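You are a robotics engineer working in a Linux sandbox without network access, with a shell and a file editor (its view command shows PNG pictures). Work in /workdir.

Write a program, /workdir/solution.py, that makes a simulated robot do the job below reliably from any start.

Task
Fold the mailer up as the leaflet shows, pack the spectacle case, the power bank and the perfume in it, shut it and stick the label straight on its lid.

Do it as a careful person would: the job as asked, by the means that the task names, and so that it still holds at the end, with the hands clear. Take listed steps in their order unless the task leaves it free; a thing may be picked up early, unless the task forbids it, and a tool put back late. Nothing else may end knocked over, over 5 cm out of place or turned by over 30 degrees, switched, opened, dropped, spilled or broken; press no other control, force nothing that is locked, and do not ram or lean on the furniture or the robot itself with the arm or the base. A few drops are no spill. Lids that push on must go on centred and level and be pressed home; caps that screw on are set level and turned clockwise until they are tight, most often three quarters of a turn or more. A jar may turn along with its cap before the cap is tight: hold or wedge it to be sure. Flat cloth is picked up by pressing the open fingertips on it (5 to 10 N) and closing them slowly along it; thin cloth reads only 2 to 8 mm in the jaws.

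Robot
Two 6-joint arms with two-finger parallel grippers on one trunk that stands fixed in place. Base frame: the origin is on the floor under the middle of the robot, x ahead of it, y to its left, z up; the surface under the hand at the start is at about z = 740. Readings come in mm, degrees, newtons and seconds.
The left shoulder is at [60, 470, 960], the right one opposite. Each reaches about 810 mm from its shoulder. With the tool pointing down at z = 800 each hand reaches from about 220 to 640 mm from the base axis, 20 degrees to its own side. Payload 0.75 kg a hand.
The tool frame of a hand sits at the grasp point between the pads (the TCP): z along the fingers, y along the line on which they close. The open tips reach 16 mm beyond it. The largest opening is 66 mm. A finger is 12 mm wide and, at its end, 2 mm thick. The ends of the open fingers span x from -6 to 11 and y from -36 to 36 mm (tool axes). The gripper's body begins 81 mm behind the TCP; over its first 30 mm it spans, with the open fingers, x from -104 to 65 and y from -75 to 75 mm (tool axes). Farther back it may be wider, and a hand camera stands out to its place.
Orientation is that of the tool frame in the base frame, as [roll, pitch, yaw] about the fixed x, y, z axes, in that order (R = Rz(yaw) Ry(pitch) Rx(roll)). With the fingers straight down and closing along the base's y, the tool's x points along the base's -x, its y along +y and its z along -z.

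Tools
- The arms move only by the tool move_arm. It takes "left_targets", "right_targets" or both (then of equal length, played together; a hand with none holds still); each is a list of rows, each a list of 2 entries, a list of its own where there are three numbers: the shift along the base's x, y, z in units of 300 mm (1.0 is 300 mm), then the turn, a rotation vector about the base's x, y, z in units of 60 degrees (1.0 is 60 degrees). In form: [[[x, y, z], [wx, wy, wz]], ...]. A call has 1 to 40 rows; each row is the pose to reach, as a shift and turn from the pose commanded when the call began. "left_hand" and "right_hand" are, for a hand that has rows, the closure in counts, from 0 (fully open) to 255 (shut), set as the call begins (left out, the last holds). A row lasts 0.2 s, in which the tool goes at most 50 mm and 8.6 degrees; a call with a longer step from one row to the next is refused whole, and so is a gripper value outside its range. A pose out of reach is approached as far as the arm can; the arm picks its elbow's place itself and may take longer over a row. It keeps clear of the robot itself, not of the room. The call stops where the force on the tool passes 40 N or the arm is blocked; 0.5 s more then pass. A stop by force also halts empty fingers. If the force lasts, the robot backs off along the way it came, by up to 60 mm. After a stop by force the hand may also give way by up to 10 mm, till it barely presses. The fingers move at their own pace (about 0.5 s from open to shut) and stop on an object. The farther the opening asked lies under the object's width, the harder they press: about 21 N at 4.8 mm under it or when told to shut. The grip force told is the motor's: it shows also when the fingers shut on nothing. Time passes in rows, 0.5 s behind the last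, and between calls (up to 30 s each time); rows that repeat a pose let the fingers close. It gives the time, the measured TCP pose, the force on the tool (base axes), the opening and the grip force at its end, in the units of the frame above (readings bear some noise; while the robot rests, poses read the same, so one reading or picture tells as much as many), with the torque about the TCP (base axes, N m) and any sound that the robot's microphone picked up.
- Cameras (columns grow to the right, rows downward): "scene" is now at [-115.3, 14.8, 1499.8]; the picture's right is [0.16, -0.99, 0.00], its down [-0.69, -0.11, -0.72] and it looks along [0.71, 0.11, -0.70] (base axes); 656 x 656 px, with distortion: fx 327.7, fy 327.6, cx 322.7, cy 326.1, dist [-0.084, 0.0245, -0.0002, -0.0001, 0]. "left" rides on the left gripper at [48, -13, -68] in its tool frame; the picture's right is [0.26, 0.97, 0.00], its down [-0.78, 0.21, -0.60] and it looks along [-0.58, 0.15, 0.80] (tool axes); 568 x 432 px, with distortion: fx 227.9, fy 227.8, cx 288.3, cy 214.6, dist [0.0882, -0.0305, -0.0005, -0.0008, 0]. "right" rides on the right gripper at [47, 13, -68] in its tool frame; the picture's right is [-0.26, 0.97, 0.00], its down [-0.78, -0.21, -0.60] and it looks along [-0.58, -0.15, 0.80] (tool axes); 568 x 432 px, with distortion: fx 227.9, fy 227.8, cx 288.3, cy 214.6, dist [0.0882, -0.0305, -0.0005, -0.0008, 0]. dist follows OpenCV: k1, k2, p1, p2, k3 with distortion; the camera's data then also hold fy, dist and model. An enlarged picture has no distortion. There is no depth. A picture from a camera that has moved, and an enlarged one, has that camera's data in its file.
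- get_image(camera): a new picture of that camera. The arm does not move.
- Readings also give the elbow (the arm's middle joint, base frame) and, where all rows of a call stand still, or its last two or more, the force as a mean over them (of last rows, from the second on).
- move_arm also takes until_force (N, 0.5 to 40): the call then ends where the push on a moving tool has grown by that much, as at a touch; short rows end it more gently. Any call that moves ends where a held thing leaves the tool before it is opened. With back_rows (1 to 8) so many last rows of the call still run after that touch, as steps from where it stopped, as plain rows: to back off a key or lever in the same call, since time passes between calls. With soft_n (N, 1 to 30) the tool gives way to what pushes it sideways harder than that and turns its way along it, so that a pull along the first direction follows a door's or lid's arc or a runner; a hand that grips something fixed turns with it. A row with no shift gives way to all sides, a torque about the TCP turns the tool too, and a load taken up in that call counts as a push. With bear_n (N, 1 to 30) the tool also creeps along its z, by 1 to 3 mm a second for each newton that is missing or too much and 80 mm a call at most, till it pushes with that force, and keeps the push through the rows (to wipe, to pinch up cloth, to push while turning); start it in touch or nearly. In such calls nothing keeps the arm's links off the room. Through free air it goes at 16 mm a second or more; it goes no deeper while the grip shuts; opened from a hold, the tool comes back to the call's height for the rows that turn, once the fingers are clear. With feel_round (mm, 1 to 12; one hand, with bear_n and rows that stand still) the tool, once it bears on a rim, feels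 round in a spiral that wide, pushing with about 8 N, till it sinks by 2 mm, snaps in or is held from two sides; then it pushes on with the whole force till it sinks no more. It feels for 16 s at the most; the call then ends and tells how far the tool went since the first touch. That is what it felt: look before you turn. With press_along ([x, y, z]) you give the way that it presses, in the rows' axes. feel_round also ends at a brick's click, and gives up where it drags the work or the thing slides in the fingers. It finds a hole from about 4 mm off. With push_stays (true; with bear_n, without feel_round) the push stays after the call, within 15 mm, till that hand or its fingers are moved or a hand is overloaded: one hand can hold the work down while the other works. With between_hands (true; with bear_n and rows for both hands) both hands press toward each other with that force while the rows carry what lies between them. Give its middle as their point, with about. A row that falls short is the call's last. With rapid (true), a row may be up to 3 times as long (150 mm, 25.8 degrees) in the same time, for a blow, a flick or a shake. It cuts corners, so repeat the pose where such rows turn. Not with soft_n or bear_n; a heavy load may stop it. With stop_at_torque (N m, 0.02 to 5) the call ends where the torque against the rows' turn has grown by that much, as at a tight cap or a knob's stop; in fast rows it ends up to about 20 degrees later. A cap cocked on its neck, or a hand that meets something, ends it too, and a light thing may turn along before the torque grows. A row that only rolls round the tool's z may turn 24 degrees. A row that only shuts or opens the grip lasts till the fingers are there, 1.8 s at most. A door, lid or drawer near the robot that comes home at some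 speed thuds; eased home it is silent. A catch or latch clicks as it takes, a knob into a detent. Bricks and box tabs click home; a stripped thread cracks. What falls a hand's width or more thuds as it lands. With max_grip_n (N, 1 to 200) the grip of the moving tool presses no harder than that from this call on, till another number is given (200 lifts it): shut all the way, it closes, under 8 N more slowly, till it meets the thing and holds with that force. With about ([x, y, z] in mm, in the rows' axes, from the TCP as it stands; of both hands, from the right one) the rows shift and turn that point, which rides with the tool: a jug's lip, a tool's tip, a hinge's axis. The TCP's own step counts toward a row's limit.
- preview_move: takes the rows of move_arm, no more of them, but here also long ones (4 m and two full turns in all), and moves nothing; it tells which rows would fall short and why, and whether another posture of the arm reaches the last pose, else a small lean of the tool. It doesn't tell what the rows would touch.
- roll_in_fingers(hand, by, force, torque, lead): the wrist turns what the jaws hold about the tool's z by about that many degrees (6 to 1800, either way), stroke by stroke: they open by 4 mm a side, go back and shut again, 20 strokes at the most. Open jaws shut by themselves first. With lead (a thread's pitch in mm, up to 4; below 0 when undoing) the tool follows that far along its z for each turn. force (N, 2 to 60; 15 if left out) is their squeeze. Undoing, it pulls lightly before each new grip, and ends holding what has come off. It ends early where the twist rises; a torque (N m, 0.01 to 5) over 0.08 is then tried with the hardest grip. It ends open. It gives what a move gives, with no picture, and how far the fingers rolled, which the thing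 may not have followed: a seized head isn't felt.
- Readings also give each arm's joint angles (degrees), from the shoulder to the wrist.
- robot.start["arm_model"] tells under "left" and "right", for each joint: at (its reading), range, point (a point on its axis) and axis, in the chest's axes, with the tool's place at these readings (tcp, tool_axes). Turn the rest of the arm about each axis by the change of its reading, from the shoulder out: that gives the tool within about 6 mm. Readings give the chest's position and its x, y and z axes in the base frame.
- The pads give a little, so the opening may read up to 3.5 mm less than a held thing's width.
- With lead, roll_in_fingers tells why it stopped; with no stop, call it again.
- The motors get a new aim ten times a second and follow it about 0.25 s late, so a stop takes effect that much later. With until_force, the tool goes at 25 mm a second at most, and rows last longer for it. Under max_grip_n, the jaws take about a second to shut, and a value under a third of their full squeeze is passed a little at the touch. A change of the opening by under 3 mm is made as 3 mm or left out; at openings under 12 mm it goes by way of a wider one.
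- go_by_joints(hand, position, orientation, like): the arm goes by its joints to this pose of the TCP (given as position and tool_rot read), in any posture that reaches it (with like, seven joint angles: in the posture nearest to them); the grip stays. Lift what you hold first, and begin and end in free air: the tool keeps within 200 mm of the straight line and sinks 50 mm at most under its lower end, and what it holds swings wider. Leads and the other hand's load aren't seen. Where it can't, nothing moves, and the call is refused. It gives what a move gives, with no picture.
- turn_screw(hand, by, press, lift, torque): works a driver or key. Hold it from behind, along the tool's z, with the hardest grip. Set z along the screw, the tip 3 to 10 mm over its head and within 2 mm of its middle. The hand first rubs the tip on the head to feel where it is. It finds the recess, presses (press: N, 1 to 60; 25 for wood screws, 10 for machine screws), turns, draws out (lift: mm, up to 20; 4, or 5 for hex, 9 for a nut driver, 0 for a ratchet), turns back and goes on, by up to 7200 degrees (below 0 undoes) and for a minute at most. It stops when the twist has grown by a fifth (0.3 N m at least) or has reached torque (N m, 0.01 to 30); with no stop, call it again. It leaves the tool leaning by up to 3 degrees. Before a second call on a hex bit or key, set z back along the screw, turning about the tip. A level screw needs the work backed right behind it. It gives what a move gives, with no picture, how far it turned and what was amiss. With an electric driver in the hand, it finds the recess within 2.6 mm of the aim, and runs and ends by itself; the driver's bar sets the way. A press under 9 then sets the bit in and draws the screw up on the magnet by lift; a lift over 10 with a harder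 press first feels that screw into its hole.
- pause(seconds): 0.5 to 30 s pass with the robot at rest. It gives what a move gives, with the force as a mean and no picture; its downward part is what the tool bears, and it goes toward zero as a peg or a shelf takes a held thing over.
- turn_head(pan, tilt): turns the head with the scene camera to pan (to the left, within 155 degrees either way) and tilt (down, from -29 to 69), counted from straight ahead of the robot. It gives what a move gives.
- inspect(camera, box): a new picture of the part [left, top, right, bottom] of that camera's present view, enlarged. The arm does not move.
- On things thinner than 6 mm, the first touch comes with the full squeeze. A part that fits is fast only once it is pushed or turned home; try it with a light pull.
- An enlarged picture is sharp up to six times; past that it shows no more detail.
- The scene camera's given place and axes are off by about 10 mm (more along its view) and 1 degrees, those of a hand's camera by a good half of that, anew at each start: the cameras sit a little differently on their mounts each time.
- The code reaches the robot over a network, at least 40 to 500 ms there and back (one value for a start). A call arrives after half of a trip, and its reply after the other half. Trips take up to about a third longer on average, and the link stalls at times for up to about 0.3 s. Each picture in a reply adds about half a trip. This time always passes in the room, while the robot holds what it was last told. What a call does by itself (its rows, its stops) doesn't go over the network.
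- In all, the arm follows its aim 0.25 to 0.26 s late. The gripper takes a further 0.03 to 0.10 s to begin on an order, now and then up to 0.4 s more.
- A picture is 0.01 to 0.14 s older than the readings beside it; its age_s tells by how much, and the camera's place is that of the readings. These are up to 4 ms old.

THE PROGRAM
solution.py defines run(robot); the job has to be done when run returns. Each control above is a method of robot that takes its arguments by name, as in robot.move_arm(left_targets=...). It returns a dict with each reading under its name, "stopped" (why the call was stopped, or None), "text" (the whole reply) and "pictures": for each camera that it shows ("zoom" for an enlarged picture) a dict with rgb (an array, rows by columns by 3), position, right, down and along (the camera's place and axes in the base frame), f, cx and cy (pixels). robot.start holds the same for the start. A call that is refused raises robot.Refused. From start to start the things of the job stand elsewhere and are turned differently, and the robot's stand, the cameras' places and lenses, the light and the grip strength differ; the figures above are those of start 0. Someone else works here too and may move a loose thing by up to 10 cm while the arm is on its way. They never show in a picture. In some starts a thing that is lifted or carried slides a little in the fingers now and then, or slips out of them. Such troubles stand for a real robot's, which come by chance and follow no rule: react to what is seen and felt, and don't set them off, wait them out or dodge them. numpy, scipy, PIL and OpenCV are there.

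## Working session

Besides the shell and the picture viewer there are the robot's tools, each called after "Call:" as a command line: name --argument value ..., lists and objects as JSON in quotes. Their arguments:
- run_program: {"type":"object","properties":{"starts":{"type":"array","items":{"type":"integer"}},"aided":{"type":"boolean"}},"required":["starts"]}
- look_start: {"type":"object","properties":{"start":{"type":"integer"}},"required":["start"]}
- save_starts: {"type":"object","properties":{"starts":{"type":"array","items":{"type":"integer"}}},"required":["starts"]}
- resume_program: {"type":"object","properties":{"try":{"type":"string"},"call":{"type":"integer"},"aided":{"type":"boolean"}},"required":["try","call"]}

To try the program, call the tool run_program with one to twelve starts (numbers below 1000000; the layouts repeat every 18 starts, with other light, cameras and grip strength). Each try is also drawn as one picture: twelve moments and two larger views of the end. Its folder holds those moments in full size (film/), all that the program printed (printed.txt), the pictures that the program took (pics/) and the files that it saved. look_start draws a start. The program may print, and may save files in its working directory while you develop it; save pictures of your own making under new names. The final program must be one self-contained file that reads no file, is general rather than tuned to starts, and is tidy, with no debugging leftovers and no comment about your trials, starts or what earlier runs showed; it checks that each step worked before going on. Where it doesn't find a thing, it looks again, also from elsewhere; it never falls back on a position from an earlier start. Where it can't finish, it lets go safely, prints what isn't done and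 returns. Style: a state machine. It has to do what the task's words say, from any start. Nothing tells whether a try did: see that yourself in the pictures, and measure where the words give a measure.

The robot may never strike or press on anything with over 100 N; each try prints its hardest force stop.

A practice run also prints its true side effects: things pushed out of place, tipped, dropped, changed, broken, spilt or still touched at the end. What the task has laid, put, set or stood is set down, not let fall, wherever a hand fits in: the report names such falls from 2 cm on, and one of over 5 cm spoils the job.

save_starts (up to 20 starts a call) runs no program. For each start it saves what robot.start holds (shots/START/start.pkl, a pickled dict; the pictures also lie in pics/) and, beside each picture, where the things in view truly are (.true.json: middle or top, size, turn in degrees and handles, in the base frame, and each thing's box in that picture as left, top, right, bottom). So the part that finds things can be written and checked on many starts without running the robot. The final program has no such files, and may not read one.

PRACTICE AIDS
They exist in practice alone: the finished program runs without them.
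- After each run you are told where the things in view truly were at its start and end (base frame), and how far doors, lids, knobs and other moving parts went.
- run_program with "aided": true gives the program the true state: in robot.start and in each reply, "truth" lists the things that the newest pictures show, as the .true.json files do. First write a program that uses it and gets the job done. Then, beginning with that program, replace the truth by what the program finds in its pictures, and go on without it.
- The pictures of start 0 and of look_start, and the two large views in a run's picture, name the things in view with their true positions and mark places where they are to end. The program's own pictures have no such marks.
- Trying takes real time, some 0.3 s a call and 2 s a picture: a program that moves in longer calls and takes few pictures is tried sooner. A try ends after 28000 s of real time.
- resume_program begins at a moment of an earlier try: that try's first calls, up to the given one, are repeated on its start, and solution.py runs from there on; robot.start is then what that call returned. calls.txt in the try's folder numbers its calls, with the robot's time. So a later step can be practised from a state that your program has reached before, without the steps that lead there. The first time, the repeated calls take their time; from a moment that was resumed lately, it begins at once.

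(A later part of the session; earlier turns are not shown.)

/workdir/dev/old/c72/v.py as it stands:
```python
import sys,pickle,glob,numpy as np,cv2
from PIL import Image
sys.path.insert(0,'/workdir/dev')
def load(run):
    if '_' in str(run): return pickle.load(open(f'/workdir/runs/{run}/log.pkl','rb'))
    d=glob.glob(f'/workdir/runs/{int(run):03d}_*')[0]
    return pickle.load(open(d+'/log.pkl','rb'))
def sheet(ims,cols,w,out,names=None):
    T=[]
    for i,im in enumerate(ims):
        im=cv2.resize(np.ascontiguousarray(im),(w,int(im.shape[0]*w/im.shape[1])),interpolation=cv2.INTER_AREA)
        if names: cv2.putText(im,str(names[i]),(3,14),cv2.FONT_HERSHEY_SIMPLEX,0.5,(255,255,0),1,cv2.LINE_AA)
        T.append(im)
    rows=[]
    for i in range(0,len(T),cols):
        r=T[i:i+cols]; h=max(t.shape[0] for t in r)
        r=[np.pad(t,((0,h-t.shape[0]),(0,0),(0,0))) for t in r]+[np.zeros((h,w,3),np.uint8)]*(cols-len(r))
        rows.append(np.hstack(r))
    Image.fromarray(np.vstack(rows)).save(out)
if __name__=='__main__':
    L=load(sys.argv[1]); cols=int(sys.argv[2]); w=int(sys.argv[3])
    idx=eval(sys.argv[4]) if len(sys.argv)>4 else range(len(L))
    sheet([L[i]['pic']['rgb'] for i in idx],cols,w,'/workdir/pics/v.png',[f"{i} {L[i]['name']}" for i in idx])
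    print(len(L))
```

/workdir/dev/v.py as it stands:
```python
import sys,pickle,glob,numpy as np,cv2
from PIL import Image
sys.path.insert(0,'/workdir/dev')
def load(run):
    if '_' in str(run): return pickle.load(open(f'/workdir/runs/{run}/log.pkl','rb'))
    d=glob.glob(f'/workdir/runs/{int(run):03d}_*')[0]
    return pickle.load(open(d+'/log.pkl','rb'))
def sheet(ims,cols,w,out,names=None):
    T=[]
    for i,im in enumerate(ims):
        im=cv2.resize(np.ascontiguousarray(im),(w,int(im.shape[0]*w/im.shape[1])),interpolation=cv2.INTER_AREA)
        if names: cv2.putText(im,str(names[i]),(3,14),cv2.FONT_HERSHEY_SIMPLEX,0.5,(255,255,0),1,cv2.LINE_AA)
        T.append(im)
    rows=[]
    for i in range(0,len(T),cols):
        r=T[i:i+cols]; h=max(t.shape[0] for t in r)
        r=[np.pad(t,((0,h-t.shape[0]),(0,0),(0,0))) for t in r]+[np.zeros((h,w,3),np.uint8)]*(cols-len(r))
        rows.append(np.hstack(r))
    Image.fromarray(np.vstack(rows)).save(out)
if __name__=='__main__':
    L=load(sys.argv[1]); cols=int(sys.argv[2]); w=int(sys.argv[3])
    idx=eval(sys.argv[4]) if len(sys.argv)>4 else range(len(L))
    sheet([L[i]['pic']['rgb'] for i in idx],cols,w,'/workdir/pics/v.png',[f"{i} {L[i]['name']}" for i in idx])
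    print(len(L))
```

Call:
run_program --starts '[200,201,202,203,204,205,206,207,208,209]'

```text
start 200: the program ran to its end; ended at 1033 s after 598 calls; force stops 0; side effects: none; picture: runs/110_start200/film.png
truly, at the start (base frame, mm): mailer middle [344.0, 54.0, 741.0], turned -122.0 degrees; spectacle case middle [276.0, 335.0, 753.0], turned 34.0 degrees; mailer inside top [348.0, 52.0, 743.0], turned -122.0 degrees; power bank middle [510.0, 309.0, 750.0], turned -66.0 degrees; perfume middle [420.0, 437.0, 753.0], turned -8.0 degrees; label middle [381.0, -315.0, 815.0], turned -85.0 degrees; mailer right outer wall middle [276.0, -57.0, 741.0], turned to -0.0 degrees (shut 90.0, open 0.0); mailer right front ear middle [205.0, -2.0, 741.0], turned to -0.0 degrees (shut 90.0, open 0.0); mailer front wall middle [268.0, 101.0, 741.0], turned to 0.0 degrees (shut 90.0, open 0.0); mailer right wall top middle [257.0, -86.0, 741.0], turned to 0.0 degrees (shut 90.0, open 0.0); mailer right back ear middle [356.0, -96.0, 741.0], turned to 0.0 degrees (shut 90.0, open 0.0); mailer back wall middle [421.0, 6.0, 741.0], turned to -0.0 degrees (shut 90.0, open 0.0); mailer left inner wall middle [450.0, 223.0, 741.0], turned to 0.0 degrees (shut 90.0, open 0.0); mailer right inner wall middle [239.0, -115.0, 741.0], turned to 0.0 degrees (shut 90.0, open 0.0); mailer leaflet middle [717.0, 307.0, 873.0], turned -93.0 degrees; mailer left wall top middle [431.0, 194.0, 741.0], turned to 0.0 degrees (shut 90.0, open 0.0)
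truly, at the end (base frame, mm): mailer middle [366.0, 58.0, 741.0], turned -91.0 degrees; label middle [365.0, 42.0, 804.0], turned -90.0 degrees; label feeder middle [431.0, -310.0, 777.0], turned -85.0 degrees; mailer left wall top middle [368.0, 153.0, 805.0], turned to 79.5 degrees (shut 90.0, open 0.0); facecloth middle [303.0, 734.0, 761.0], its own corners [[317.0, 730.0, 742.0], [295.0, 637.0, 743.0], [257.0, 608.0, 744.0], [269.0, 866.0, 743.0]], 29% lying open; mailer left outer wall middle [368.0, 156.0, 773.0], turned to 89.7 degrees (shut 90.0, open 0.0); mailer left inner wall middle [368.0, 149.0, 775.0], turned to 99.7 degrees (shut 90.0, open 0.0); mailer left lid wing middle [369.0, 144.0, 779.0], turned to 91.2 degrees (shut 90.0, open 0.0); basket middle [505.0, 685.0, 756.0], turned -90.0 degrees
truly, parts that move: mailer right outer wall turns from 90 (shut) to 0 (open) degrees: -0 at the start, -5.4 to 90.4 on the way, 89.6 at the end; mailer right front ear turns from 90 (shut) to 0 (open) degrees: -0 at the start, -78.9 to 159.6 on the way, 89.5 at the end; mailer front wall turns from 90 (shut) to 0 (open) degrees: 0 at the start, 0 to 161.8 on the way, 89.4 at the end; mailer right wall top turns from 90 (shut) to 0 (open) degrees: 0 at the start, -0.6 to 99.5 on the way, 80.8 at the end; mailer right back ear turns from 90 (shut) to 0 (open) degrees: 0 at the start, -1.9 to 153.7 on the way, 89.5 at the end; mailer back wall turns from 90 (shut) to 0 (open) degrees: -0 at the start, -0 to 100 on the way, 90.8 at the end; mailer left inner wall turns from 90 (shut) to 0 (open) degrees: 0 at the start, 0 to 109.4 on the way, 99.7 at the end; mailer right inner wall turns from 90 (shut) to 0 (open) degrees: 0 at the start, -0.1 to 106.5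 on the way, 98.4 at the end
The mailer is folded, packed, shut and labelled.

start 201: the program ran to its end; ended at 1309 s after 641 calls; force stops 1, the hardest at 40 N; side effects: none; picture: runs/110_start201/film.png
truly, at the start (base frame, mm): mailer middle [309.0, -7.0, 741.0], turned -96.0 degrees; spectacle case middle [217.0, 361.0, 753.0], turned -99.0 degrees; mailer inside top [313.0, -7.0, 743.0], turned -96.0 degrees; power bank middle [442.0, 404.0, 750.0], turned -12.0 degrees; perfume middle [319.0, 371.0, 753.0], turned -9.0 degrees; label middle [384.0, -374.0, 815.0], turned -81.0 degrees; mailer back wall middle [400.0, -16.0, 741.0], turned to -0.0 degrees (shut 90.0, open 0.0); mailer right back ear middle [386.0, -136.0, 741.0], turned to 0.0 degrees (shut 90.0, open 0.0); mailer right outer wall middle [296.0, -136.0, 741.0], turned to -0.0 degrees (shut 90.0, open 0.0); mailer left inner wall middle [329.0, 192.0, 741.0], turned to 0.0 degrees (shut 90.0, open 0.0); mailer right wall top middle [293.0, -171.0, 741.0], turned to 0.0 degrees (shut 90.0, open 0.0); mailer front wall middle [220.0, 2.0, 741.0], turned to 0.0 degrees (shut 90.0, open 0.0); mailer lid middle [488.0, -24.0, 741.0], turned to -0.0 degrees (shut 90.0, open 0.0); mailer left wall top middle [326.0, 157.0, 741.0], turned to 0.0 degrees (shut 90.0, open 0.0); mailer right lid wing middle [478.0, -134.0, 741.0], turned to 0.0 degrees (shut 90.0, open 0.0); mailer right front ear middle [209.0, -118.0, 741.0], turned to -0.0 degrees (shut 90.0, open 0.0)
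truly, at the end (base frame, mm): mailer middle [373.0, 49.0, 741.0], turned -90.0 degrees; label middle [373.0, 32.0, 804.0], turned -91.0 degrees; label feeder middle [433.0, -366.0, 777.0], turned -81.0 degrees; mailer left wall top middle [373.0, 144.0, 805.0], turned to 81.5 degrees (shut 90.0, open 0.0); facecloth middle [303.0, 734.0, 761.0], its own corners [[317.0, 730.0, 742.0], [295.0, 637.0, 743.0], [257.0, 608.0, 744.0], [269.0, 866.0, 743.0]], 29% lying open; mailer left outer wall middle [374.0, 147.0, 773.0], turned to 89.6 degrees (shut 90.0, open 0.0); mailer left inner wall middle [373.0, 140.0, 775.0], turned to 97.8 degrees (shut 90.0, open 0.0); mailer left lid wing middle [374.0, 135.0, 779.0], turned to 92.7 degrees (shut 90.0, open 0.0); basket middle [505.0, 685.0, 756.0], turned -90.0 degrees
truly, parts that move: mailer back wall turns from 90 (shut) to 0 (open) degrees: -0 at the start, -0 to 98.9 on the way, 90.8 at the end; mailer right back ear turns from 90 (shut) to 0 (open) degrees: 0 at the start, -0.8 to 160.5 on the way, 89.5 at the end; mailer right outer wall turns from 90 (shut) to 0 (open) degrees: -0 at the start, -1.1 to 90.4 on the way, 89.6 at the end; mailer left inner wall turns from 90 (shut) to 0 (open) degrees: 0 at the start, 0 to 109.2 on the way, 97.8 at the end; mailer right wall top turns from 90 (shut) to 0 (open) degrees: 0 at the start, 0 to 99.7 on the way, 80.2 at the end; mailer front wall turns from 90 (shut) to 0 (open) degrees: 0 at the start, 0 to 161.2 on the way, 89.4 at the end; mailer lid turns from 90 (shut) to 0 (open) degrees: -0 at the start, -21.4 to 91.5 on the way, 91.5 at the end; mailer left wall top turns from 90 (shut) to 0 (open) degrees: 0 at the start, 0 to 98.3 on the way, 81.5 at the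 end
Could not raise the left flap: stopped in row 5 (left hand): the force on the tool passed its limit at 40 N (the readings are from after the stop); the commanded pose is now the measured one.
The mailer is folded, packed, shut and labelled.

start 202: the program ran to its end; ended at 1080 s after 614 calls; force stops 0; side effects: none; picture: runs/110_start202/film.png
truly, at the start (base frame, mm): mailer middle [301.0, 92.0, 741.0], turned -123.0 degrees; spectacle case middle [262.0, 385.0, 753.0], turned -46.0 degrees; mailer inside top [304.0, 90.0, 743.0], turned -123.0 degrees; power bank middle [494.0, 305.0, 750.0], turned 157.0 degrees; perfume middle [409.0, 397.0, 753.0], turned 144.0 degrees; label middle [434.0, -290.0, 815.0], turned -127.0 degrees; mailer right outer wall middle [230.0, -17.0, 741.0], turned to -0.0 degrees (shut 90.0, open 0.0); mailer right back ear middle [310.0, -58.0, 741.0], turned to 0.0 degrees (shut 90.0, open 0.0); mailer right wall top middle [211.0, -47.0, 741.0], turned to 0.0 degrees (shut 90.0, open 0.0); mailer back wall middle [377.0, 43.0, 741.0], turned to -0.0 degrees (shut 90.0, open 0.0); mailer right inner wall middle [193.0, -75.0, 741.0], turned to 0.0 degrees (shut 90.0, open 0.0); mailer right lid wing middle [392.0, -98.0, 741.0], turned to 0.0 degrees (shut 90.0, open 0.0); mailer front wall middle [225.0, 141.0, 741.0], turned to 0.0 degrees (shut 90.0, open 0.0); mailer lid middle [452.0, -5.0, 741.0], turned to -0.0 degrees (shut 90.0, open 0.0); mailer left inner wall middle [409.0, 259.0, 741.0], turned to 0.0 degrees (shut 90.0, open 0.0); mailer left wall top middle [390.0, 231.0, 741.0], turned to 0.0 degrees (shut 90.0, open 0.0)
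truly, at the end (base frame, mm): mailer middle [369.0, 57.0, 741.0], turned -90.0 degrees; label middle [368.0, 41.0, 804.0], turned -91.0 degrees; label feeder middle [474.0, -320.0, 777.0], turned -127.0 degrees; mailer left wall top middle [368.0, 152.0, 805.0], turned to 80.2 degrees (shut 90.0, open 0.0); mailer left outer wall middle [368.0, 156.0, 773.0], turned to 89.6 degrees (shut 90.0, open 0.0); mailer left inner wall middle [368.0, 149.0, 775.0], turned to 99.0 degrees (shut 90.0, open 0.0); mailer left lid wing middle [369.0, 144.0, 779.0], turned to 91.5 degrees (shut 90.0, open 0.0); facecloth middle [303.0, 784.0, 761.0], its own corners [[317.0, 780.0, 742.0], [295.0, 687.0, 743.0], [257.0, 658.0, 744.0], [269.0, 916.0, 743.0]], 29% lying open
truly, parts that move: mailer right outer wall turns from 90 (shut) to 0 (open) degrees: -0 at the start, -3.1 to 90.4 on the way, 89.6 at the end; mailer right back ear turns from 90 (shut) to 0 (open) degrees: 0 at the start, -2.3 to 154 on the way, 89.5 at the end; mailer right wall top turns from 90 (shut) to 0 (open) degrees: 0 at the start, 0 to 98.5 on the way, 80.3 at the end; mailer back wall turns from 90 (shut) to 0 (open) degrees: -0 at the start, -0 to 100.6 on the way, 90.8 at the end; mailer right inner wall turns from 90 (shut) to 0 (open) degrees: 0 at the start, 0 to 109.6 on the way, 99 at the end; mailer right lid wing turns from 90 (shut) to 0 (open) degrees: 0 at the start, 0 to 172 on the way, 89.6 at the end; mailer front wall turns from 90 (shut) to 0 (open) degrees: 0 at the start, 0 to 160.7 on the way, 89.4 at the end; mailer lid turns from 90 (shut) to 0 (open) degrees: -0 at the start, -19.3 to 91.5 on the way, 91.5 at the end
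The mailer is folded, packed, shut and labelled.

start 203: the program ran to its end; ended at 1154 s after 616 calls; force stops 0; side effects: none; picture: runs/110_start203/film.png
truly, at the start (base frame, mm): mailer middle [298.0, 5.0, 741.0], turned -68.0 degrees; spectacle case middle [339.0, 521.0, 753.0], turned 92.0 degrees; mailer inside top [302.0, 6.0, 743.0], turned -68.0 degrees; power bank middle [429.0, 335.0, 750.0], turned 102.0 degrees; perfume middle [271.0, 335.0, 753.0], turned -89.0 degrees; label middle [349.0, -355.0, 815.0], turned -51.0 degrees; mailer front wall middle [214.0, -28.0, 741.0], turned to 0.0 degrees (shut 90.0, open 0.0); mailer back wall middle [383.0, 38.0, 741.0], turned to -0.0 degrees (shut 90.0, open 0.0); mailer right outer wall middle [346.0, -116.0, 741.0], turned to -0.0 degrees (shut 90.0, open 0.0); mailer right front ear middle [260.0, -141.0, 741.0], turned to -0.0 degrees (shut 90.0, open 0.0); mailer left outer wall middle [250.0, 126.0, 741.0], turned to -0.0 degrees (shut 90.0, open 0.0); mailer right wall top middle [359.0, -148.0, 741.0], turned to 0.0 degrees (shut 90.0, open 0.0); mailer right back ear middle [426.0, -75.0, 741.0], turned to 0.0 degrees (shut 90.0, open 0.0); mailer left back ear middle [336.0, 151.0, 741.0], turned to 0.0 degrees (shut 90.0, open 0.0); mailer left wall top middle [237.0, 158.0, 741.0], turned to 0.0 degrees (shut 90.0, open 0.0); mailer right inner wall middle [372.0, -180.0, 741.0], turned to 0.0 degrees (shut 90.0, open 0.0)
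truly, at the end (base frame, mm): mailer middle [363.0, 51.0, 741.0], turned -89.0 degrees; label middle [366.0, 34.0, 804.0], turned -89.0 degrees; label feeder middle [388.0, -324.0, 777.0], turned -51.0 degrees; mailer left wall top middle [362.0, 146.0, 805.0], turned to 81.7 degrees (shut 90.0, open 0.0); facecloth middle [303.0, 734.0, 761.0], its own corners [[317.0, 730.0, 742.0], [295.0, 637.0, 743.0], [257.0, 608.0, 744.0], [269.0, 866.0, 743.0]], 29% lying open; mailer left outer wall middle [362.0, 150.0, 773.0], turned to 89.6 degrees (shut 90.0, open 0.0); mailer left inner wall middle [362.0, 143.0, 774.0], turned to 97.6 degrees (shut 90.0, open 0.0); mailer left lid wing middle [363.0, 136.0, 779.0], turned to 94.6 degrees (shut 90.0, open 0.0); basket middle [505.0, 685.0, 756.0], turned -90.0 degrees
truly, parts that move: mailer front wall turns from 90 (shut) to 0 (open) degrees: 0 at the start, 0 to 161.8 on the way, 89.4 at the end; mailer back wall turns from 90 (shut) to 0 (open) degrees: -0 at the start, -0 to 98.6 on the way, 90.8 at the end; mailer right outer wall turns from 90 (shut) to 0 (open) degrees: -0 at the start, -6.5 to 90.4 on the way, 89.6 at the end; mailer right front ear turns from 90 (shut) to 0 (open) degrees: -0 at the start, -78.9 to 158.2 on the way, 89.5 at the end; mailer left outer wall turns from 90 (shut) to 0 (open) degrees: -0 at the start, -0.5 to 90.4 on the way, 89.6 at the end; mailer right wall top turns from 90 (shut) to 0 (open) degrees: 0 at the start, -1.2 to 98.3 on the way, 80.3 at the end; mailer right back ear turns from 90 (shut) to 0 (open) degrees: 0 at the start, 0 to 162.8 on the way, 89.5 at the end; mailer left back ear turns from 90 (shut) to 0 (open) degrees: 0 at the start, -0.3 to 164 on the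 way, 89.5 at the end
The mailer is folded, packed, shut and labelled.

start 204: the program ran to its end; ended at 1068 s after 621 calls; force stops 0; side effects: none; picture: runs/110_start204/film.png
truly, at the start (base frame, mm): mailer middle [369.0, 126.0, 741.0], turned -71.0 degrees; spectacle case middle [462.0, 477.0, 753.0], turned -73.0 degrees; mailer inside top [373.0, 127.0, 743.0], turned -71.0 degrees; power bank middle [581.0, 508.0, 750.0], turned 36.0 degrees; perfume middle [414.0, 356.0, 753.0], turned 7.0 degrees; label middle [566.0, -286.0, 815.0], turned -59.0 degrees; mailer right front ear middle [324.0, -17.0, 741.0], turned to -0.0 degrees (shut 90.0, open 0.0); mailer front wall middle [284.0, 97.0, 741.0], turned to 0.0 degrees (shut 90.0, open 0.0); mailer right outer wall middle [411.0, 3.0, 741.0], turned to -0.0 degrees (shut 90.0, open 0.0); mailer right wall top middle [422.0, -30.0, 741.0], turned to 0.0 degrees (shut 90.0, open 0.0); mailer right inner wall middle [433.0, -62.0, 741.0], turned to 0.0 degrees (shut 90.0, open 0.0); mailer left front ear middle [246.0, 212.0, 741.0], turned to -0.0 degrees (shut 90.0, open 0.0); mailer right back ear middle [493.0, 40.0, 741.0], turned to 0.0 degrees (shut 90.0, open 0.0); mailer left inner wall middle [306.0, 315.0, 741.0], turned to 0.0 degrees (shut 90.0, open 0.0); mailer back wall middle [455.0, 155.0, 741.0], turned to -0.0 degrees (shut 90.0, open 0.0); mailer left wall top middle [317.0, 282.0, 741.0], turned to 0.0 degrees (shut 90.0, open 0.0)
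truly, at the end (base frame, mm): mailer middle [367.0, 53.0, 741.0], turned -91.0 degrees; label middle [364.0, 35.0, 804.0], turned -91.0 degrees; mailer left wall top middle [370.0, 148.0, 805.0], turned to 81.0 degrees (shut 90.0, open 0.0); mailer left outer wall middle [370.0, 151.0, 773.0], turned to 89.6 degrees (shut 90.0, open 0.0); mailer left inner wall middle [369.0, 144.0, 775.0], turned to 98.2 degrees (shut 90.0, open 0.0); mailer left lid wing middle [370.0, 139.0, 779.0], turned to 90.9 degrees (shut 90.0, open 0.0)
truly, parts that move: mailer right front ear turns from 90 (shut) to 0 (open) degrees: -0 at the start, -78.7 to 159.1 on the way, 89.5 at the end; mailer front wall turns from 90 (shut) to 0 (open) degrees: 0 at the start, 0 to 161.4 on the way, 89.4 at the end; mailer right outer wall turns from 90 (shut) to 0 (open) degrees: -0 at the start, -6 to 90.4 on the way, 89.6 at the end; mailer right wall top turns from 90 (shut) to 0 (open) degrees: 0 at the start, -1 to 99.6 on the way, 81 at the end; mailer right inner wall turns from 90 (shut) to 0 (open) degrees: 0 at the start, -0.4 to 104.8 on the way, 98.2 at the end; mailer left front ear turns from 90 (shut) to 0 (open) degrees: -0 at the start, -78.7 to 152.4 on the way, 89.5 at the end; mailer right back ear turns from 90 (shut) to 0 (open) degrees: 0 at the start, 0 to 168.2 on the way, 89.5 at the end; mailer left inner wall turns from 90 (shut) to 0 (open) degrees: 0 at the start, 0 to 109.1 on the way, 98.2 at the end
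The mailer is folded, packed, shut and labelled.

start 205: the program ran to its end; ended at 1003 s after 601 calls; force stops 0; side effects: none; picture: runs/110_start205/film.png
truly, at the start (base frame, mm): mailer middle [281.0, 89.0, 741.0], turned -102.0 degrees; spectacle case middle [409.0, 370.0, 753.0], turned 28.0 degrees; mailer inside top [285.0, 88.0, 743.0], turned -102.0 degrees; power bank middle [546.0, 279.0, 750.0], turned -176.0 degrees; perfume middle [550.0, 370.0, 753.0], turned -109.0 degrees; label middle [240.0, -293.0, 815.0], turned -127.0 degrees; mailer right back ear middle [343.0, -48.0, 741.0], turned to 0.0 degrees (shut 90.0, open 0.0); mailer right lid wing middle [434.0, -57.0, 741.0], turned to 0.0 degrees (shut 90.0, open 0.0); mailer back wall middle [369.0, 70.0, 741.0], turned to -0.0 degrees (shut 90.0, open 0.0); mailer right outer wall middle [254.0, -38.0, 741.0], turned to -0.0 degrees (shut 90.0, open 0.0); mailer right wall top middle [246.0, -72.0, 741.0], turned to 0.0 degrees (shut 90.0, open 0.0); mailer lid middle [456.0, 51.0, 741.0], turned to -0.0 degrees (shut 90.0, open 0.0); mailer right inner wall middle [239.0, -106.0, 741.0], turned to 0.0 degrees (shut 90.0, open 0.0); mailer tuck flap middle [540.0, 33.0, 741.0], turned to -0.0 degrees (shut 90.0, open 0.0); mailer left inner wall middle [323.0, 283.0, 741.0], turned to 0.0 degrees (shut 90.0, open 0.0); mailer front wall middle [193.0, 108.0, 741.0], turned to 0.0 degrees (shut 90.0, open 0.0)
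truly, at the end (base frame, mm): mailer middle [370.0, 57.0, 741.0], turned -91.0 degrees; label middle [370.0, 40.0, 804.0], turned 90.0 degrees; label feeder middle [279.0, -324.0, 777.0], turned -125.0 degrees; mailer left wall top middle [371.0, 152.0, 805.0], turned to 79.9 degrees (shut 90.0, open 0.0); mailer left outer wall middle [371.0, 155.0, 773.0], turned to 89.6 degrees (shut 90.0, open 0.0); mailer left inner wall middle [371.0, 148.0, 775.0], turned to 99.4 degrees (shut 90.0, open 0.0); mailer left lid wing middle [372.0, 143.0, 779.0], turned to 91.0 degrees (shut 90.0, open 0.0); facecloth middle [303.0, 784.0, 761.0], its own corners [[317.0, 780.0, 742.0], [295.0, 687.0, 743.0], [257.0, 658.0, 744.0], [269.0, 916.0, 743.0]], 29% lying open
truly, parts that move: mailer right back ear turns from 90 (shut) to 0 (open) degrees: 0 at the start, 0 to 160.1 on the way, 89.5 at the end; mailer right lid wing turns from 90 (shut) to 0 (open) degrees: 0 at the start, 0 to 172 on the way, 94.6 at the end; mailer back wall turns from 90 (shut) to 0 (open) degrees: -0 at the start, -0 to 101.2 on the way, 90.8 at the end; mailer right outer wall turns from 90 (shut) to 0 (open) degrees: -0 at the start, -4.9 to 90.4 on the way, 89.6 at the end; mailer right wall top turns from 90 (shut) to 0 (open) degrees: 0 at the start, -0.5 to 99.6 on the way, 80.6 at the end; mailer lid turns from 90 (shut) to 0 (open) degrees: -0 at the start, -22.1 to 91.5 on the way, 91.5 at the end; mailer right inner wall turns from 90 (shut) to 0 (open) degrees: 0 at the start, -0.1 to 106.9 on the way, 98.6 at the end; mailer tuck flap turns from 90 (shut) to 0 (open) degrees: -0 at the start, -2.9 to 122.4 on the way, 88.1 at the end
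The mailer is folded, packed, shut and labelled.

start 206: the program ran to its end; ended at 1004 s after 561 calls; force stops 0; side effects: none; picture: runs/110_start206/film.png
truly, at the start (base frame, mm): mailer middle [331.0, 28.0, 741.0], turned -86.0 degrees; spectacle case middle [365.0, 403.0, 753.0], turned -94.0 degrees; mailer inside top [335.0, 29.0, 743.0], turned -86.0 degrees; power bank middle [522.0, 293.0, 750.0], turned -154.0 degrees; perfume middle [411.0, 292.0, 753.0], turned -17.0 degrees; label middle [397.0, -391.0, 815.0], turned -86.0 degrees; mailer left inner wall middle [315.0, 227.0, 741.0], turned to 0.0 degrees (shut 90.0, open 0.0); mailer left wall top middle [318.0, 193.0, 741.0], turned to 0.0 degrees (shut 90.0, open 0.0); mailer left outer wall middle [320.0, 158.0, 741.0], turned to -0.0 degrees (shut 90.0, open 0.0); mailer left back ear middle [410.0, 156.0, 741.0], turned to 0.0 degrees (shut 90.0, open 0.0); mailer left front ear middle [232.0, 142.0, 741.0], turned to -0.0 degrees (shut 90.0, open 0.0); mailer left lid wing middle [501.0, 152.0, 741.0], turned to 0.0 degrees (shut 90.0, open 0.0); mailer right front ear middle [251.0, -99.0, 741.0], turned to -0.0 degrees (shut 90.0, open 0.0); mailer back wall middle [421.0, 35.0, 741.0], turned to -0.0 degrees (shut 90.0, open 0.0); mailer right outer wall middle [341.0, -101.0, 741.0], turned to -0.0 degrees (shut 90.0, open 0.0); mailer front wall middle [241.0, 21.0, 741.0], turned to 0.0 degrees (shut 90.0, open 0.0)
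truly, at the end (base frame, mm): mailer middle [365.0, 53.0, 741.0], turned -90.0 degrees; label middle [367.0, 36.0, 804.0], turned -89.0 degrees; label feeder middle [447.0, -388.0, 777.0], turned -86.0 degrees; mailer left wall top middle [365.0, 149.0, 805.0], turned to 80.6 degrees (shut 90.0, open 0.0); mailer left outer wall middle [365.0, 152.0, 773.0], turned to 89.6 degrees (shut 90.0, open 0.0); mailer left inner wall middle [365.0, 145.0, 775.0], turned to 98.6 degrees (shut 90.0, open 0.0); mailer left lid wing middle [366.0, 138.0, 779.0], turned to 94.7 degrees (shut 90.0, open 0.0); facecloth middle [353.0, 734.0, 761.0], its own corners [[367.0, 730.0, 742.0], [345.0, 637.0, 743.0], [307.0, 608.0, 744.0], [319.0, 865.0, 743.0]], 29% lying open
truly, parts that move: mailer left inner wall turns from 90 (shut) to 0 (open) degrees: 0 at the start, 0 to 109.4 on the way, 98.6 at the end; mailer left wall top turns from 90 (shut) to 0 (open) degrees: 0 at the start, 0 to 99.2 on the way, 80.6 at the end; mailer left outer wall turns from 90 (shut) to 0 (open) degrees: -0 at the start, -0 to 90.4 on the way, 89.6 at the end; mailer left back ear turns from 90 (shut) to 0 (open) degrees: 0 at the start, -0.7 to 163.6 on the way, 89.5 at the end; mailer left front ear turns from 90 (shut) to 0 (open) degrees: -0 at the start, -78.6 to 159.1 on the way, 89.5 at the end; mailer left lid wing turns from 90 (shut) to 0 (open) degrees: 0 at the start, -1.6 to 172 on the way, 94.7 at the end; mailer right front ear turns from 90 (shut) to 0 (open) degrees: -0 at the start, -78.6 to 159.8 on the way, 89.5 at the end; mailer back wall turns from 90 (shut) to 0 (open) degrees: -0 at the start, -0 to 100.1 on the way, 90.8 at the end
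The mailer is folded, packed, shut and labelled.

start 207: the program ran to its end; ended at 1146 s after 559 calls; force stops 0; side effects: none; picture: runs/110_start207/film.png
truly, at the start (base frame, mm): mailer middle [306.0, 65.0, 741.0], turned -69.0 degrees; spectacle case middle [258.0, 424.0, 753.0], turned 137.0 degrees; mailer inside top [310.0, 67.0, 743.0], turned -69.0 degrees; power bank middle [503.0, 293.0, 750.0], turned -141.0 degrees; perfume middle [396.0, 396.0, 753.0], turned -116.0 degrees; label middle [423.0, -341.0, 815.0], turned -122.0 degrees; mailer left lid wing middle [434.0, 233.0, 741.0], turned to 0.0 degrees (shut 90.0, open 0.0); mailer right front ear middle [268.0, -80.0, 741.0], turned to -0.0 degrees (shut 90.0, open 0.0); mailer right outer wall middle [354.0, -56.0, 741.0], turned to -0.0 degrees (shut 90.0, open 0.0); mailer front wall middle [222.0, 32.0, 741.0], turned to 0.0 degrees (shut 90.0, open 0.0); mailer left back ear middle [345.0, 210.0, 741.0], turned to 0.0 degrees (shut 90.0, open 0.0); mailer right wall top middle [366.0, -88.0, 741.0], turned to 0.0 degrees (shut 90.0, open 0.0); mailer right inner wall middle [379.0, -120.0, 741.0], turned to 0.0 degrees (shut 90.0, open 0.0); mailer left inner wall middle [234.0, 251.0, 741.0], turned to 0.0 degrees (shut 90.0, open 0.0); mailer right back ear middle [434.0, -15.0, 741.0], turned to 0.0 degrees (shut 90.0, open 0.0); mailer back wall middle [391.0, 98.0, 741.0], turned to -0.0 degrees (shut 90.0, open 0.0)
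truly, at the end (base frame, mm): mailer middle [358.0, 56.0, 741.0], turned -89.0 degrees; label middle [361.0, 37.0, 804.0], turned -88.0 degrees; label feeder middle [465.0, -368.0, 777.0], turned -122.0 degrees; mailer left wall top middle [357.0, 151.0, 805.0], turned to 82.5 degrees (shut 90.0, open 0.0); mailer left outer wall middle [357.0, 155.0, 773.0], turned to 89.6 degrees (shut 90.0, open 0.0); facecloth middle [303.0, 734.0, 761.0], its own corners [[317.0, 730.0, 742.0], [295.0, 637.0, 743.0], [257.0, 608.0, 744.0], [269.0, 866.0, 743.0]], 29% lying open; mailer left inner wall middle [357.0, 147.0, 774.0], turned to 96.8 degrees (shut 90.0, open 0.0); mailer left lid wing middle [358.0, 142.0, 779.0], turned to 91.9 degrees (shut 90.0, open 0.0); basket middle [505.0, 685.0, 756.0], turned -90.0 degrees
truly, parts that move: mailer left lid wing turns from 90 (shut) to 0 (open) degrees: 0 at the start, 0 to 172 on the way, 91.9 at the end; mailer right front ear turns from 90 (shut) to 0 (open) degrees: -0 at the start, -78.9 to 159.4 on the way, 89.5 at the end; mailer right outer wall turns from 90 (shut) to 0 (open) degrees: -0 at the start, -6.8 to 90.4 on the way, 89.6 at the end; mailer front wall turns from 90 (shut) to 0 (open) degrees: 0 at the start, 0 to 162 on the way, 89.4 at the end; mailer left back ear turns from 90 (shut) to 0 (open) degrees: 0 at the start, -1 to 158.6 on the way, 89.5 at the end; mailer right wall top turns from 90 (shut) to 0 (open) degrees: 0 at the start, -0.9 to 99.4 on the way, 81.7 at the end; mailer right inner wall turns from 90 (shut) to 0 (open) degrees: 0 at the start, -0.2 to 110.8 on the way, 97.6 at the end; mailer left inner wall turns from 90 (shut) to 0 (open) degrees: 0 at the start, 0 to 109.7 on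 the way, 96.8 at the end
The mailer is folded, packed, shut and labelled.

start 208: the program ran to its end; ended at 1418 s after 672 calls; force stops 0; side effects: none; picture: runs/110_start208/film.png
truly, at the start (base frame, mm): mailer middle [291.0, 51.0, 741.0], turned -63.0 degrees; spectacle case middle [265.0, 437.0, 753.0], turned -57.0 degrees; mailer inside top [295.0, 52.0, 743.0], turned -63.0 degrees; power bank middle [524.0, 357.0, 750.0], turned 55.0 degrees; perfume middle [383.0, 372.0, 753.0], turned -73.0 degrees; label middle [315.0, -356.0, 815.0], turned -76.0 degrees; mailer front wall middle [210.0, 10.0, 741.0], turned to 0.0 degrees (shut 90.0, open 0.0); mailer right front ear middle [265.0, -98.0, 741.0], turned to -0.0 degrees (shut 90.0, open 0.0); mailer right outer wall middle [349.0, -66.0, 741.0], turned to -0.0 degrees (shut 90.0, open 0.0); mailer left lid wing middle [403.0, 230.0, 741.0], turned to 0.0 degrees (shut 90.0, open 0.0); mailer right wall top middle [365.0, -97.0, 741.0], turned to 0.0 degrees (shut 90.0, open 0.0); mailer left back ear middle [317.0, 199.0, 741.0], turned to 0.0 degrees (shut 90.0, open 0.0); mailer back wall middle [372.0, 91.0, 741.0], turned to -0.0 degrees (shut 90.0, open 0.0); mailer right back ear middle [425.0, -18.0, 741.0], turned to 0.0 degrees (shut 90.0, open 0.0); mailer right inner wall middle [380.0, -127.0, 741.0], turned to 0.0 degrees (shut 90.0, open 0.0); mailer left inner wall middle [202.0, 229.0, 741.0], turned to 0.0 degrees (shut 90.0, open 0.0)
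truly, at the end (base frame, mm): mailer middle [355.0, 49.0, 741.0], turned -91.0 degrees; label middle [356.0, 33.0, 804.0], turned -91.0 degrees; label feeder middle [355.0, -331.0, 777.0], turned -88.0 degrees; mailer left wall top middle [356.0, 144.0, 805.0], turned to 81.6 degrees (shut 90.0, open 0.0); facecloth middle [303.0, 734.0, 761.0], its own corners [[317.0, 730.0, 742.0], [295.0, 637.0, 743.0], [257.0, 608.0, 744.0], [269.0, 866.0, 743.0]], 29% lying open; mailer left outer wall middle [356.0, 148.0, 773.0], turned to 89.6 degrees (shut 90.0, open 0.0); mailer left inner wall middle [356.0, 140.0, 774.0], turned to 97.7 degrees (shut 90.0, open 0.0); mailer left lid wing middle [357.0, 135.0, 779.0], turned to 92.9 degrees (shut 90.0, open 0.0); basket middle [505.0, 685.0, 756.0], turned -90.0 degrees
truly, parts that move: mailer front wall turns from 90 (shut) to 0 (open) degrees: 0 at the start, 0 to 161.5 on the way, 89.4 at the end; mailer right front ear turns from 90 (shut) to 0 (open) degrees: -0 at the start, -78.9 to 159.8 on the way, 89.5 at the end; mailer right outer wall turns from 90 (shut) to 0 (open) degrees: -0 at the start, -5.6 to 90.4 on the way, 89.6 at the end; mailer left lid wing turns from 90 (shut) to 0 (open) degrees: 0 at the start, -4.3 to 172 on the way, 92.9 at the end; mailer right wall top turns from 90 (shut) to 0 (open) degrees: 0 at the start, -0.6 to 98.1 on the way, 80 at the end; mailer left back ear turns from 90 (shut) to 0 (open) degrees: 0 at the start, -0.3 to 163.7 on the way, 89.5 at the end; mailer back wall turns from 90 (shut) to 0 (open) degrees: -0 at the start, -0 to 98.2 on the way, 90.8 at the end; mailer right back ear turns from 90 (shut) to 0 (open) degrees: 0 at the start, -0.5 to 164.7 on the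 way, 89.5 at the end
Could not lay the label: the label is not in the hand.
The mailer is folded, packed, shut and labelled.

start 209: the program ran to its end; ended at 1128 s after 620 calls; force stops 0; side effects: none; picture: runs/110_start209/film.png
truly, at the start (base frame, mm): mailer middle [349.0, 44.0, 741.0], turned -104.0 degrees; spectacle case middle [306.0, 334.0, 753.0], turned -75.0 degrees; mailer inside top [353.0, 43.0, 743.0], turned -104.0 degrees; power bank middle [322.0, 476.0, 750.0], turned -71.0 degrees; perfume middle [502.0, 343.0, 753.0], turned 135.0 degrees; label middle [390.0, -415.0, 815.0], turned -93.0 degrees; mailer right outer wall middle [317.0, -82.0, 741.0], turned to -0.0 degrees (shut 90.0, open 0.0); mailer back wall middle [437.0, 22.0, 741.0], turned to -0.0 degrees (shut 90.0, open 0.0); mailer right back ear middle [405.0, -95.0, 741.0], turned to 0.0 degrees (shut 90.0, open 0.0); mailer right wall top middle [308.0, -116.0, 741.0], turned to 0.0 degrees (shut 90.0, open 0.0); mailer front wall middle [261.0, 66.0, 741.0], turned to 0.0 degrees (shut 90.0, open 0.0); mailer right front ear middle [233.0, -51.0, 741.0], turned to -0.0 degrees (shut 90.0, open 0.0); mailer right inner wall middle [300.0, -149.0, 741.0], turned to 0.0 degrees (shut 90.0, open 0.0); mailer left inner wall middle [398.0, 237.0, 741.0], turned to 0.0 degrees (shut 90.0, open 0.0); mailer left wall top middle [390.0, 204.0, 741.0], turned to 0.0 degrees (shut 90.0, open 0.0); mailer lid middle [523.0, 0.0, 741.0], turned to -0.0 degrees (shut 90.0, open 0.0)
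truly, at the end (base frame, mm): mailer middle [369.0, 50.0, 741.0], turned -90.0 degrees; label middle [369.0, 33.0, 804.0], turned -90.0 degrees; label feeder middle [440.0, -417.0, 777.0], turned -93.0 degrees; facecloth middle [353.0, 684.0, 761.0], its own corners [[367.0, 680.0, 742.0], [345.0, 587.0, 743.0], [307.0, 558.0, 744.0], [319.0, 816.0, 743.0]], 29% lying open; mailer left wall top middle [370.0, 145.0, 805.0], turned to 81.9 degrees (shut 90.0, open 0.0); mailer left outer wall middle [370.0, 149.0, 773.0], turned to 89.6 degrees (shut 90.0, open 0.0); mailer left inner wall middle [370.0, 142.0, 774.0], turned to 97.4 degrees (shut 90.0, open 0.0); mailer left lid wing middle [370.0, 136.0, 779.0], turned to 92.8 degrees (shut 90.0, open 0.0)
truly, parts that move: mailer right outer wall turns from 90 (shut) to 0 (open) degrees: -0 at the start, -5 to 90.4 on the way, 89.6 at the end; mailer back wall turns from 90 (shut) to 0 (open) degrees: -0 at the start, -0 to 98.6 on the way, 90.8 at the end; mailer right back ear turns from 90 (shut) to 0 (open) degrees: 0 at the start, -0.1 to 164.4 on the way, 89.5 at the end; mailer right wall top turns from 90 (shut) to 0 (open) degrees: 0 at the start, -0.7 to 99.6 on the way, 81 at the end; mailer front wall turns from 90 (shut) to 0 (open) degrees: 0 at the start, 0 to 161.5 on the way, 89.4 at the end; mailer right front ear turns from 90 (shut) to 0 (open) degrees: -0 at the start, -78.7 to 157.5 on the way, 89.5 at the end; mailer right inner wall turns from 90 (shut) to 0 (open) degrees: 0 at the start, -0.2 to 106.7 on the way, 98.2 at the end; mailer left inner wall turns from 90 (shut) to 0 (open) degrees: 0 at the start, 0 to 109.9 on the way, 97.4 at the end
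The mailer is folded, packed, shut and labelled.
```

```bash
cd /workdir; cmp solution.py dev/old/final_110.py && echo same
ls runs/110_start200/film | head -20; python3 - <<'E'
from PIL import Image, ImageDraw
ims=[]
for s in range(200,210):
    im=Image.open(f'runs/110_start{s}/film.png'); print(im.size)
    break
E
cat dev/p.py; ls runs/110_start200/pics | tail -6
```

```text
same
00_0s.png
01_32s.png
02_74s.png
03_130s.png
04_182s.png
05_252s.png
06_351s.png
07_486s.png
08_637s.png
09_787s.png
10_921s.png
11_1033s.png
(1280, 1000)
# p.py cols w RUN_N:name ... : sheet of the program's own pictures
import sys,glob,numpy as np
from PIL import Image
from v import sheet
ims=[];names=[]
for a in sys.argv[3:]:
    r,ns=a.split(':'); d='/workdir/runs/'+r.replace('_','_start')
    for n in ns.split(','):
        f=sorted(glob.glob(d+'/pics/*.png'))[int(n)] if n.startswith('-') else glob.glob(f'{d}/pics/{int(n):03d}_*.png')[0]
        ims.append(np.array(Image.open(f).convert('RGB'))); names.append(r+' '+f.split('/')[-1][:-4])
sheet(ims,int(sys.argv[1]),int(sys.argv[2]),'/workdir/pics/v.png',names)
605_zoom.json
605_zoom.png
607_zoom.json
607_zoom.png
655_zoom.json
655_zoom.png
```

```bash
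cd /workdir/dev; python3 p.py 4 400 $(for s in $(seq 200 209); do echo 110_$s:-1; done); cp ../pics/v.png ../pics/end110.png; ls ../runs/110_start200/pics | grep png | tail -32 | tr '\n' ' '
```

```text
286_zoom.png 300_zoom.png 309_zoom.png 318_zoom.png 343_zoom.png 353_zoom.png 365_zoom.png 369_zoom.png 373_zoom.png 398_zoom.png 401_zoom.png 403_left.png 405_left.png 430_zoom.png 432_zoom.png 435_left.png 437_left.png 461_zoom.png 463_zoom.png 465_left.png 467_left.png 490_zoom.png 513_zoom.png 536_zoom.png 550_zoom.png 579_left.png 581_zoom.png 584_zoom.png 587_right.png 605_zoom.png 607_zoom.png 655_zoom.png 
```

View /workdir/pics/end110.png

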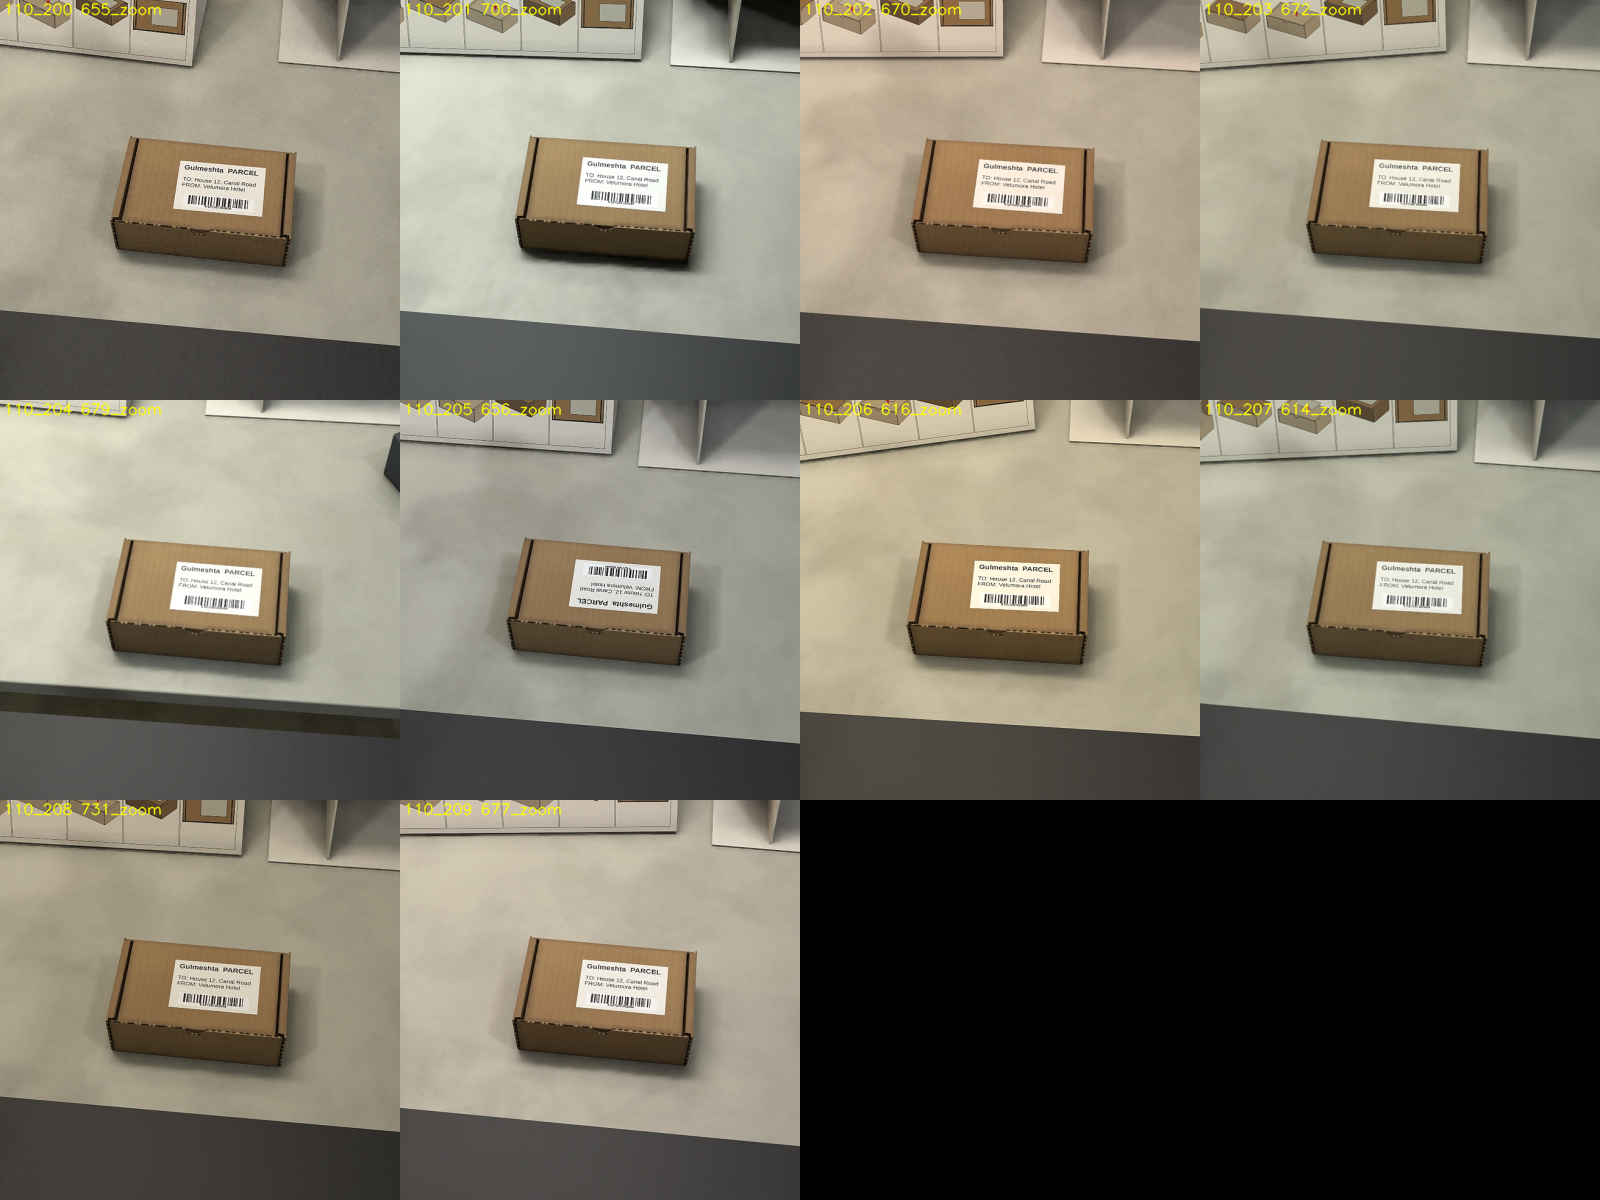

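```bash
cd /workdir/dev; python3 - <<'E'
import glob,numpy as np
from PIL import Image
from v import sheet
ims=[];names=[]
for s in range(200,210):
    fs=sorted(glob.glob(f'/workdir/runs/110_start{s}/pics/*.png'))
    L=[i for i,f in enumerate(fs) if f.endswith('left.png')]
    k=L[-2]            # last look at the case
    j=k
    while fs[j].endswith('left.png'): j-=1
    # picture after the perfume: first zoom after the previous group of left pictures
    p=max(i for i in L if i<j)
    for i in (p+1,k+1):
        im=Image.open(fs[i]).convert('RGB'); w,h=im.size
        ims.append(np.array(im.crop((w*0.2,h*0.3,w*0.8,h*0.85)))); names.append(f'{s} '+fs[i].split('/')[-1][:-4])
sheet(ims,6,260,'/workdir/pics/in110.png',names)
E
cd ..; ls runs/110_start208/pics | grep png | tail -12 | tr '\n' ' '; echo; grep -n -v "move_arm$" runs/110_start201/calls.txt | sed -n 30,75p | tr '\n' ';'
```

```text
567_zoom.png 590_zoom.png 603_zoom.png 632_left.png 634_zoom.png 638_zoom.png 641_right.png 658_zoom.png 669_zoom.png 673_right.png 685_zoom.png 731_zoom.png 
117:117 210.1 s inspect;126:126 231.0 s inspect;145:145 281.1 s inspect;153:153 297.4 s inspect;161:161 310.5 s inspect;186:186 349.1 s inspect;203:203 384.4 s inspect;215:215 413.2 s inspect;225:225 437.6 s inspect;241:241 475.6 s inspect;251:251 499.8 s inspect;256:256 507.3 s inspect;263:263 520.7 s pause;268:268 528.0 s go_by_joints;270:270 530.3 s inspect;275:275 538.4 s inspect;288:288 565.0 s inspect;296:296 587.1 s inspect;305:305 610.5 s inspect;328:328 653.0 s inspect;338:338 670.8 s inspect;349:349 695.0 s inspect;353:353 701.2 s inspect;356:356 707.0 s inspect;380:380 747.7 s inspect;383:383 752.5 s inspect;385:385 756.4 s get_image;387:387 759.0 s get_image;389:389 761.7 s get_image;391:391 764.1 s get_image;415:415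 815.8 s inspect;417:417 818.0 s inspect;419:419 821.4 s get_image;421:421 824.1 s get_image;423:423 826.1 s get_image;447:447 877.9 s inspect;449:449 880.1 s inspect;456:456 893.4 s inspect;458:458 899.3 s get_image;460:460 901.8 s get_image;482:482 946.0 s inspect;504:504 997.8 s inspect;526:526 1049.3 s inspect;542:542 1087.4 s inspect;570:570 1150.0 s get_image;572:572 1156.4 s inspect;
```

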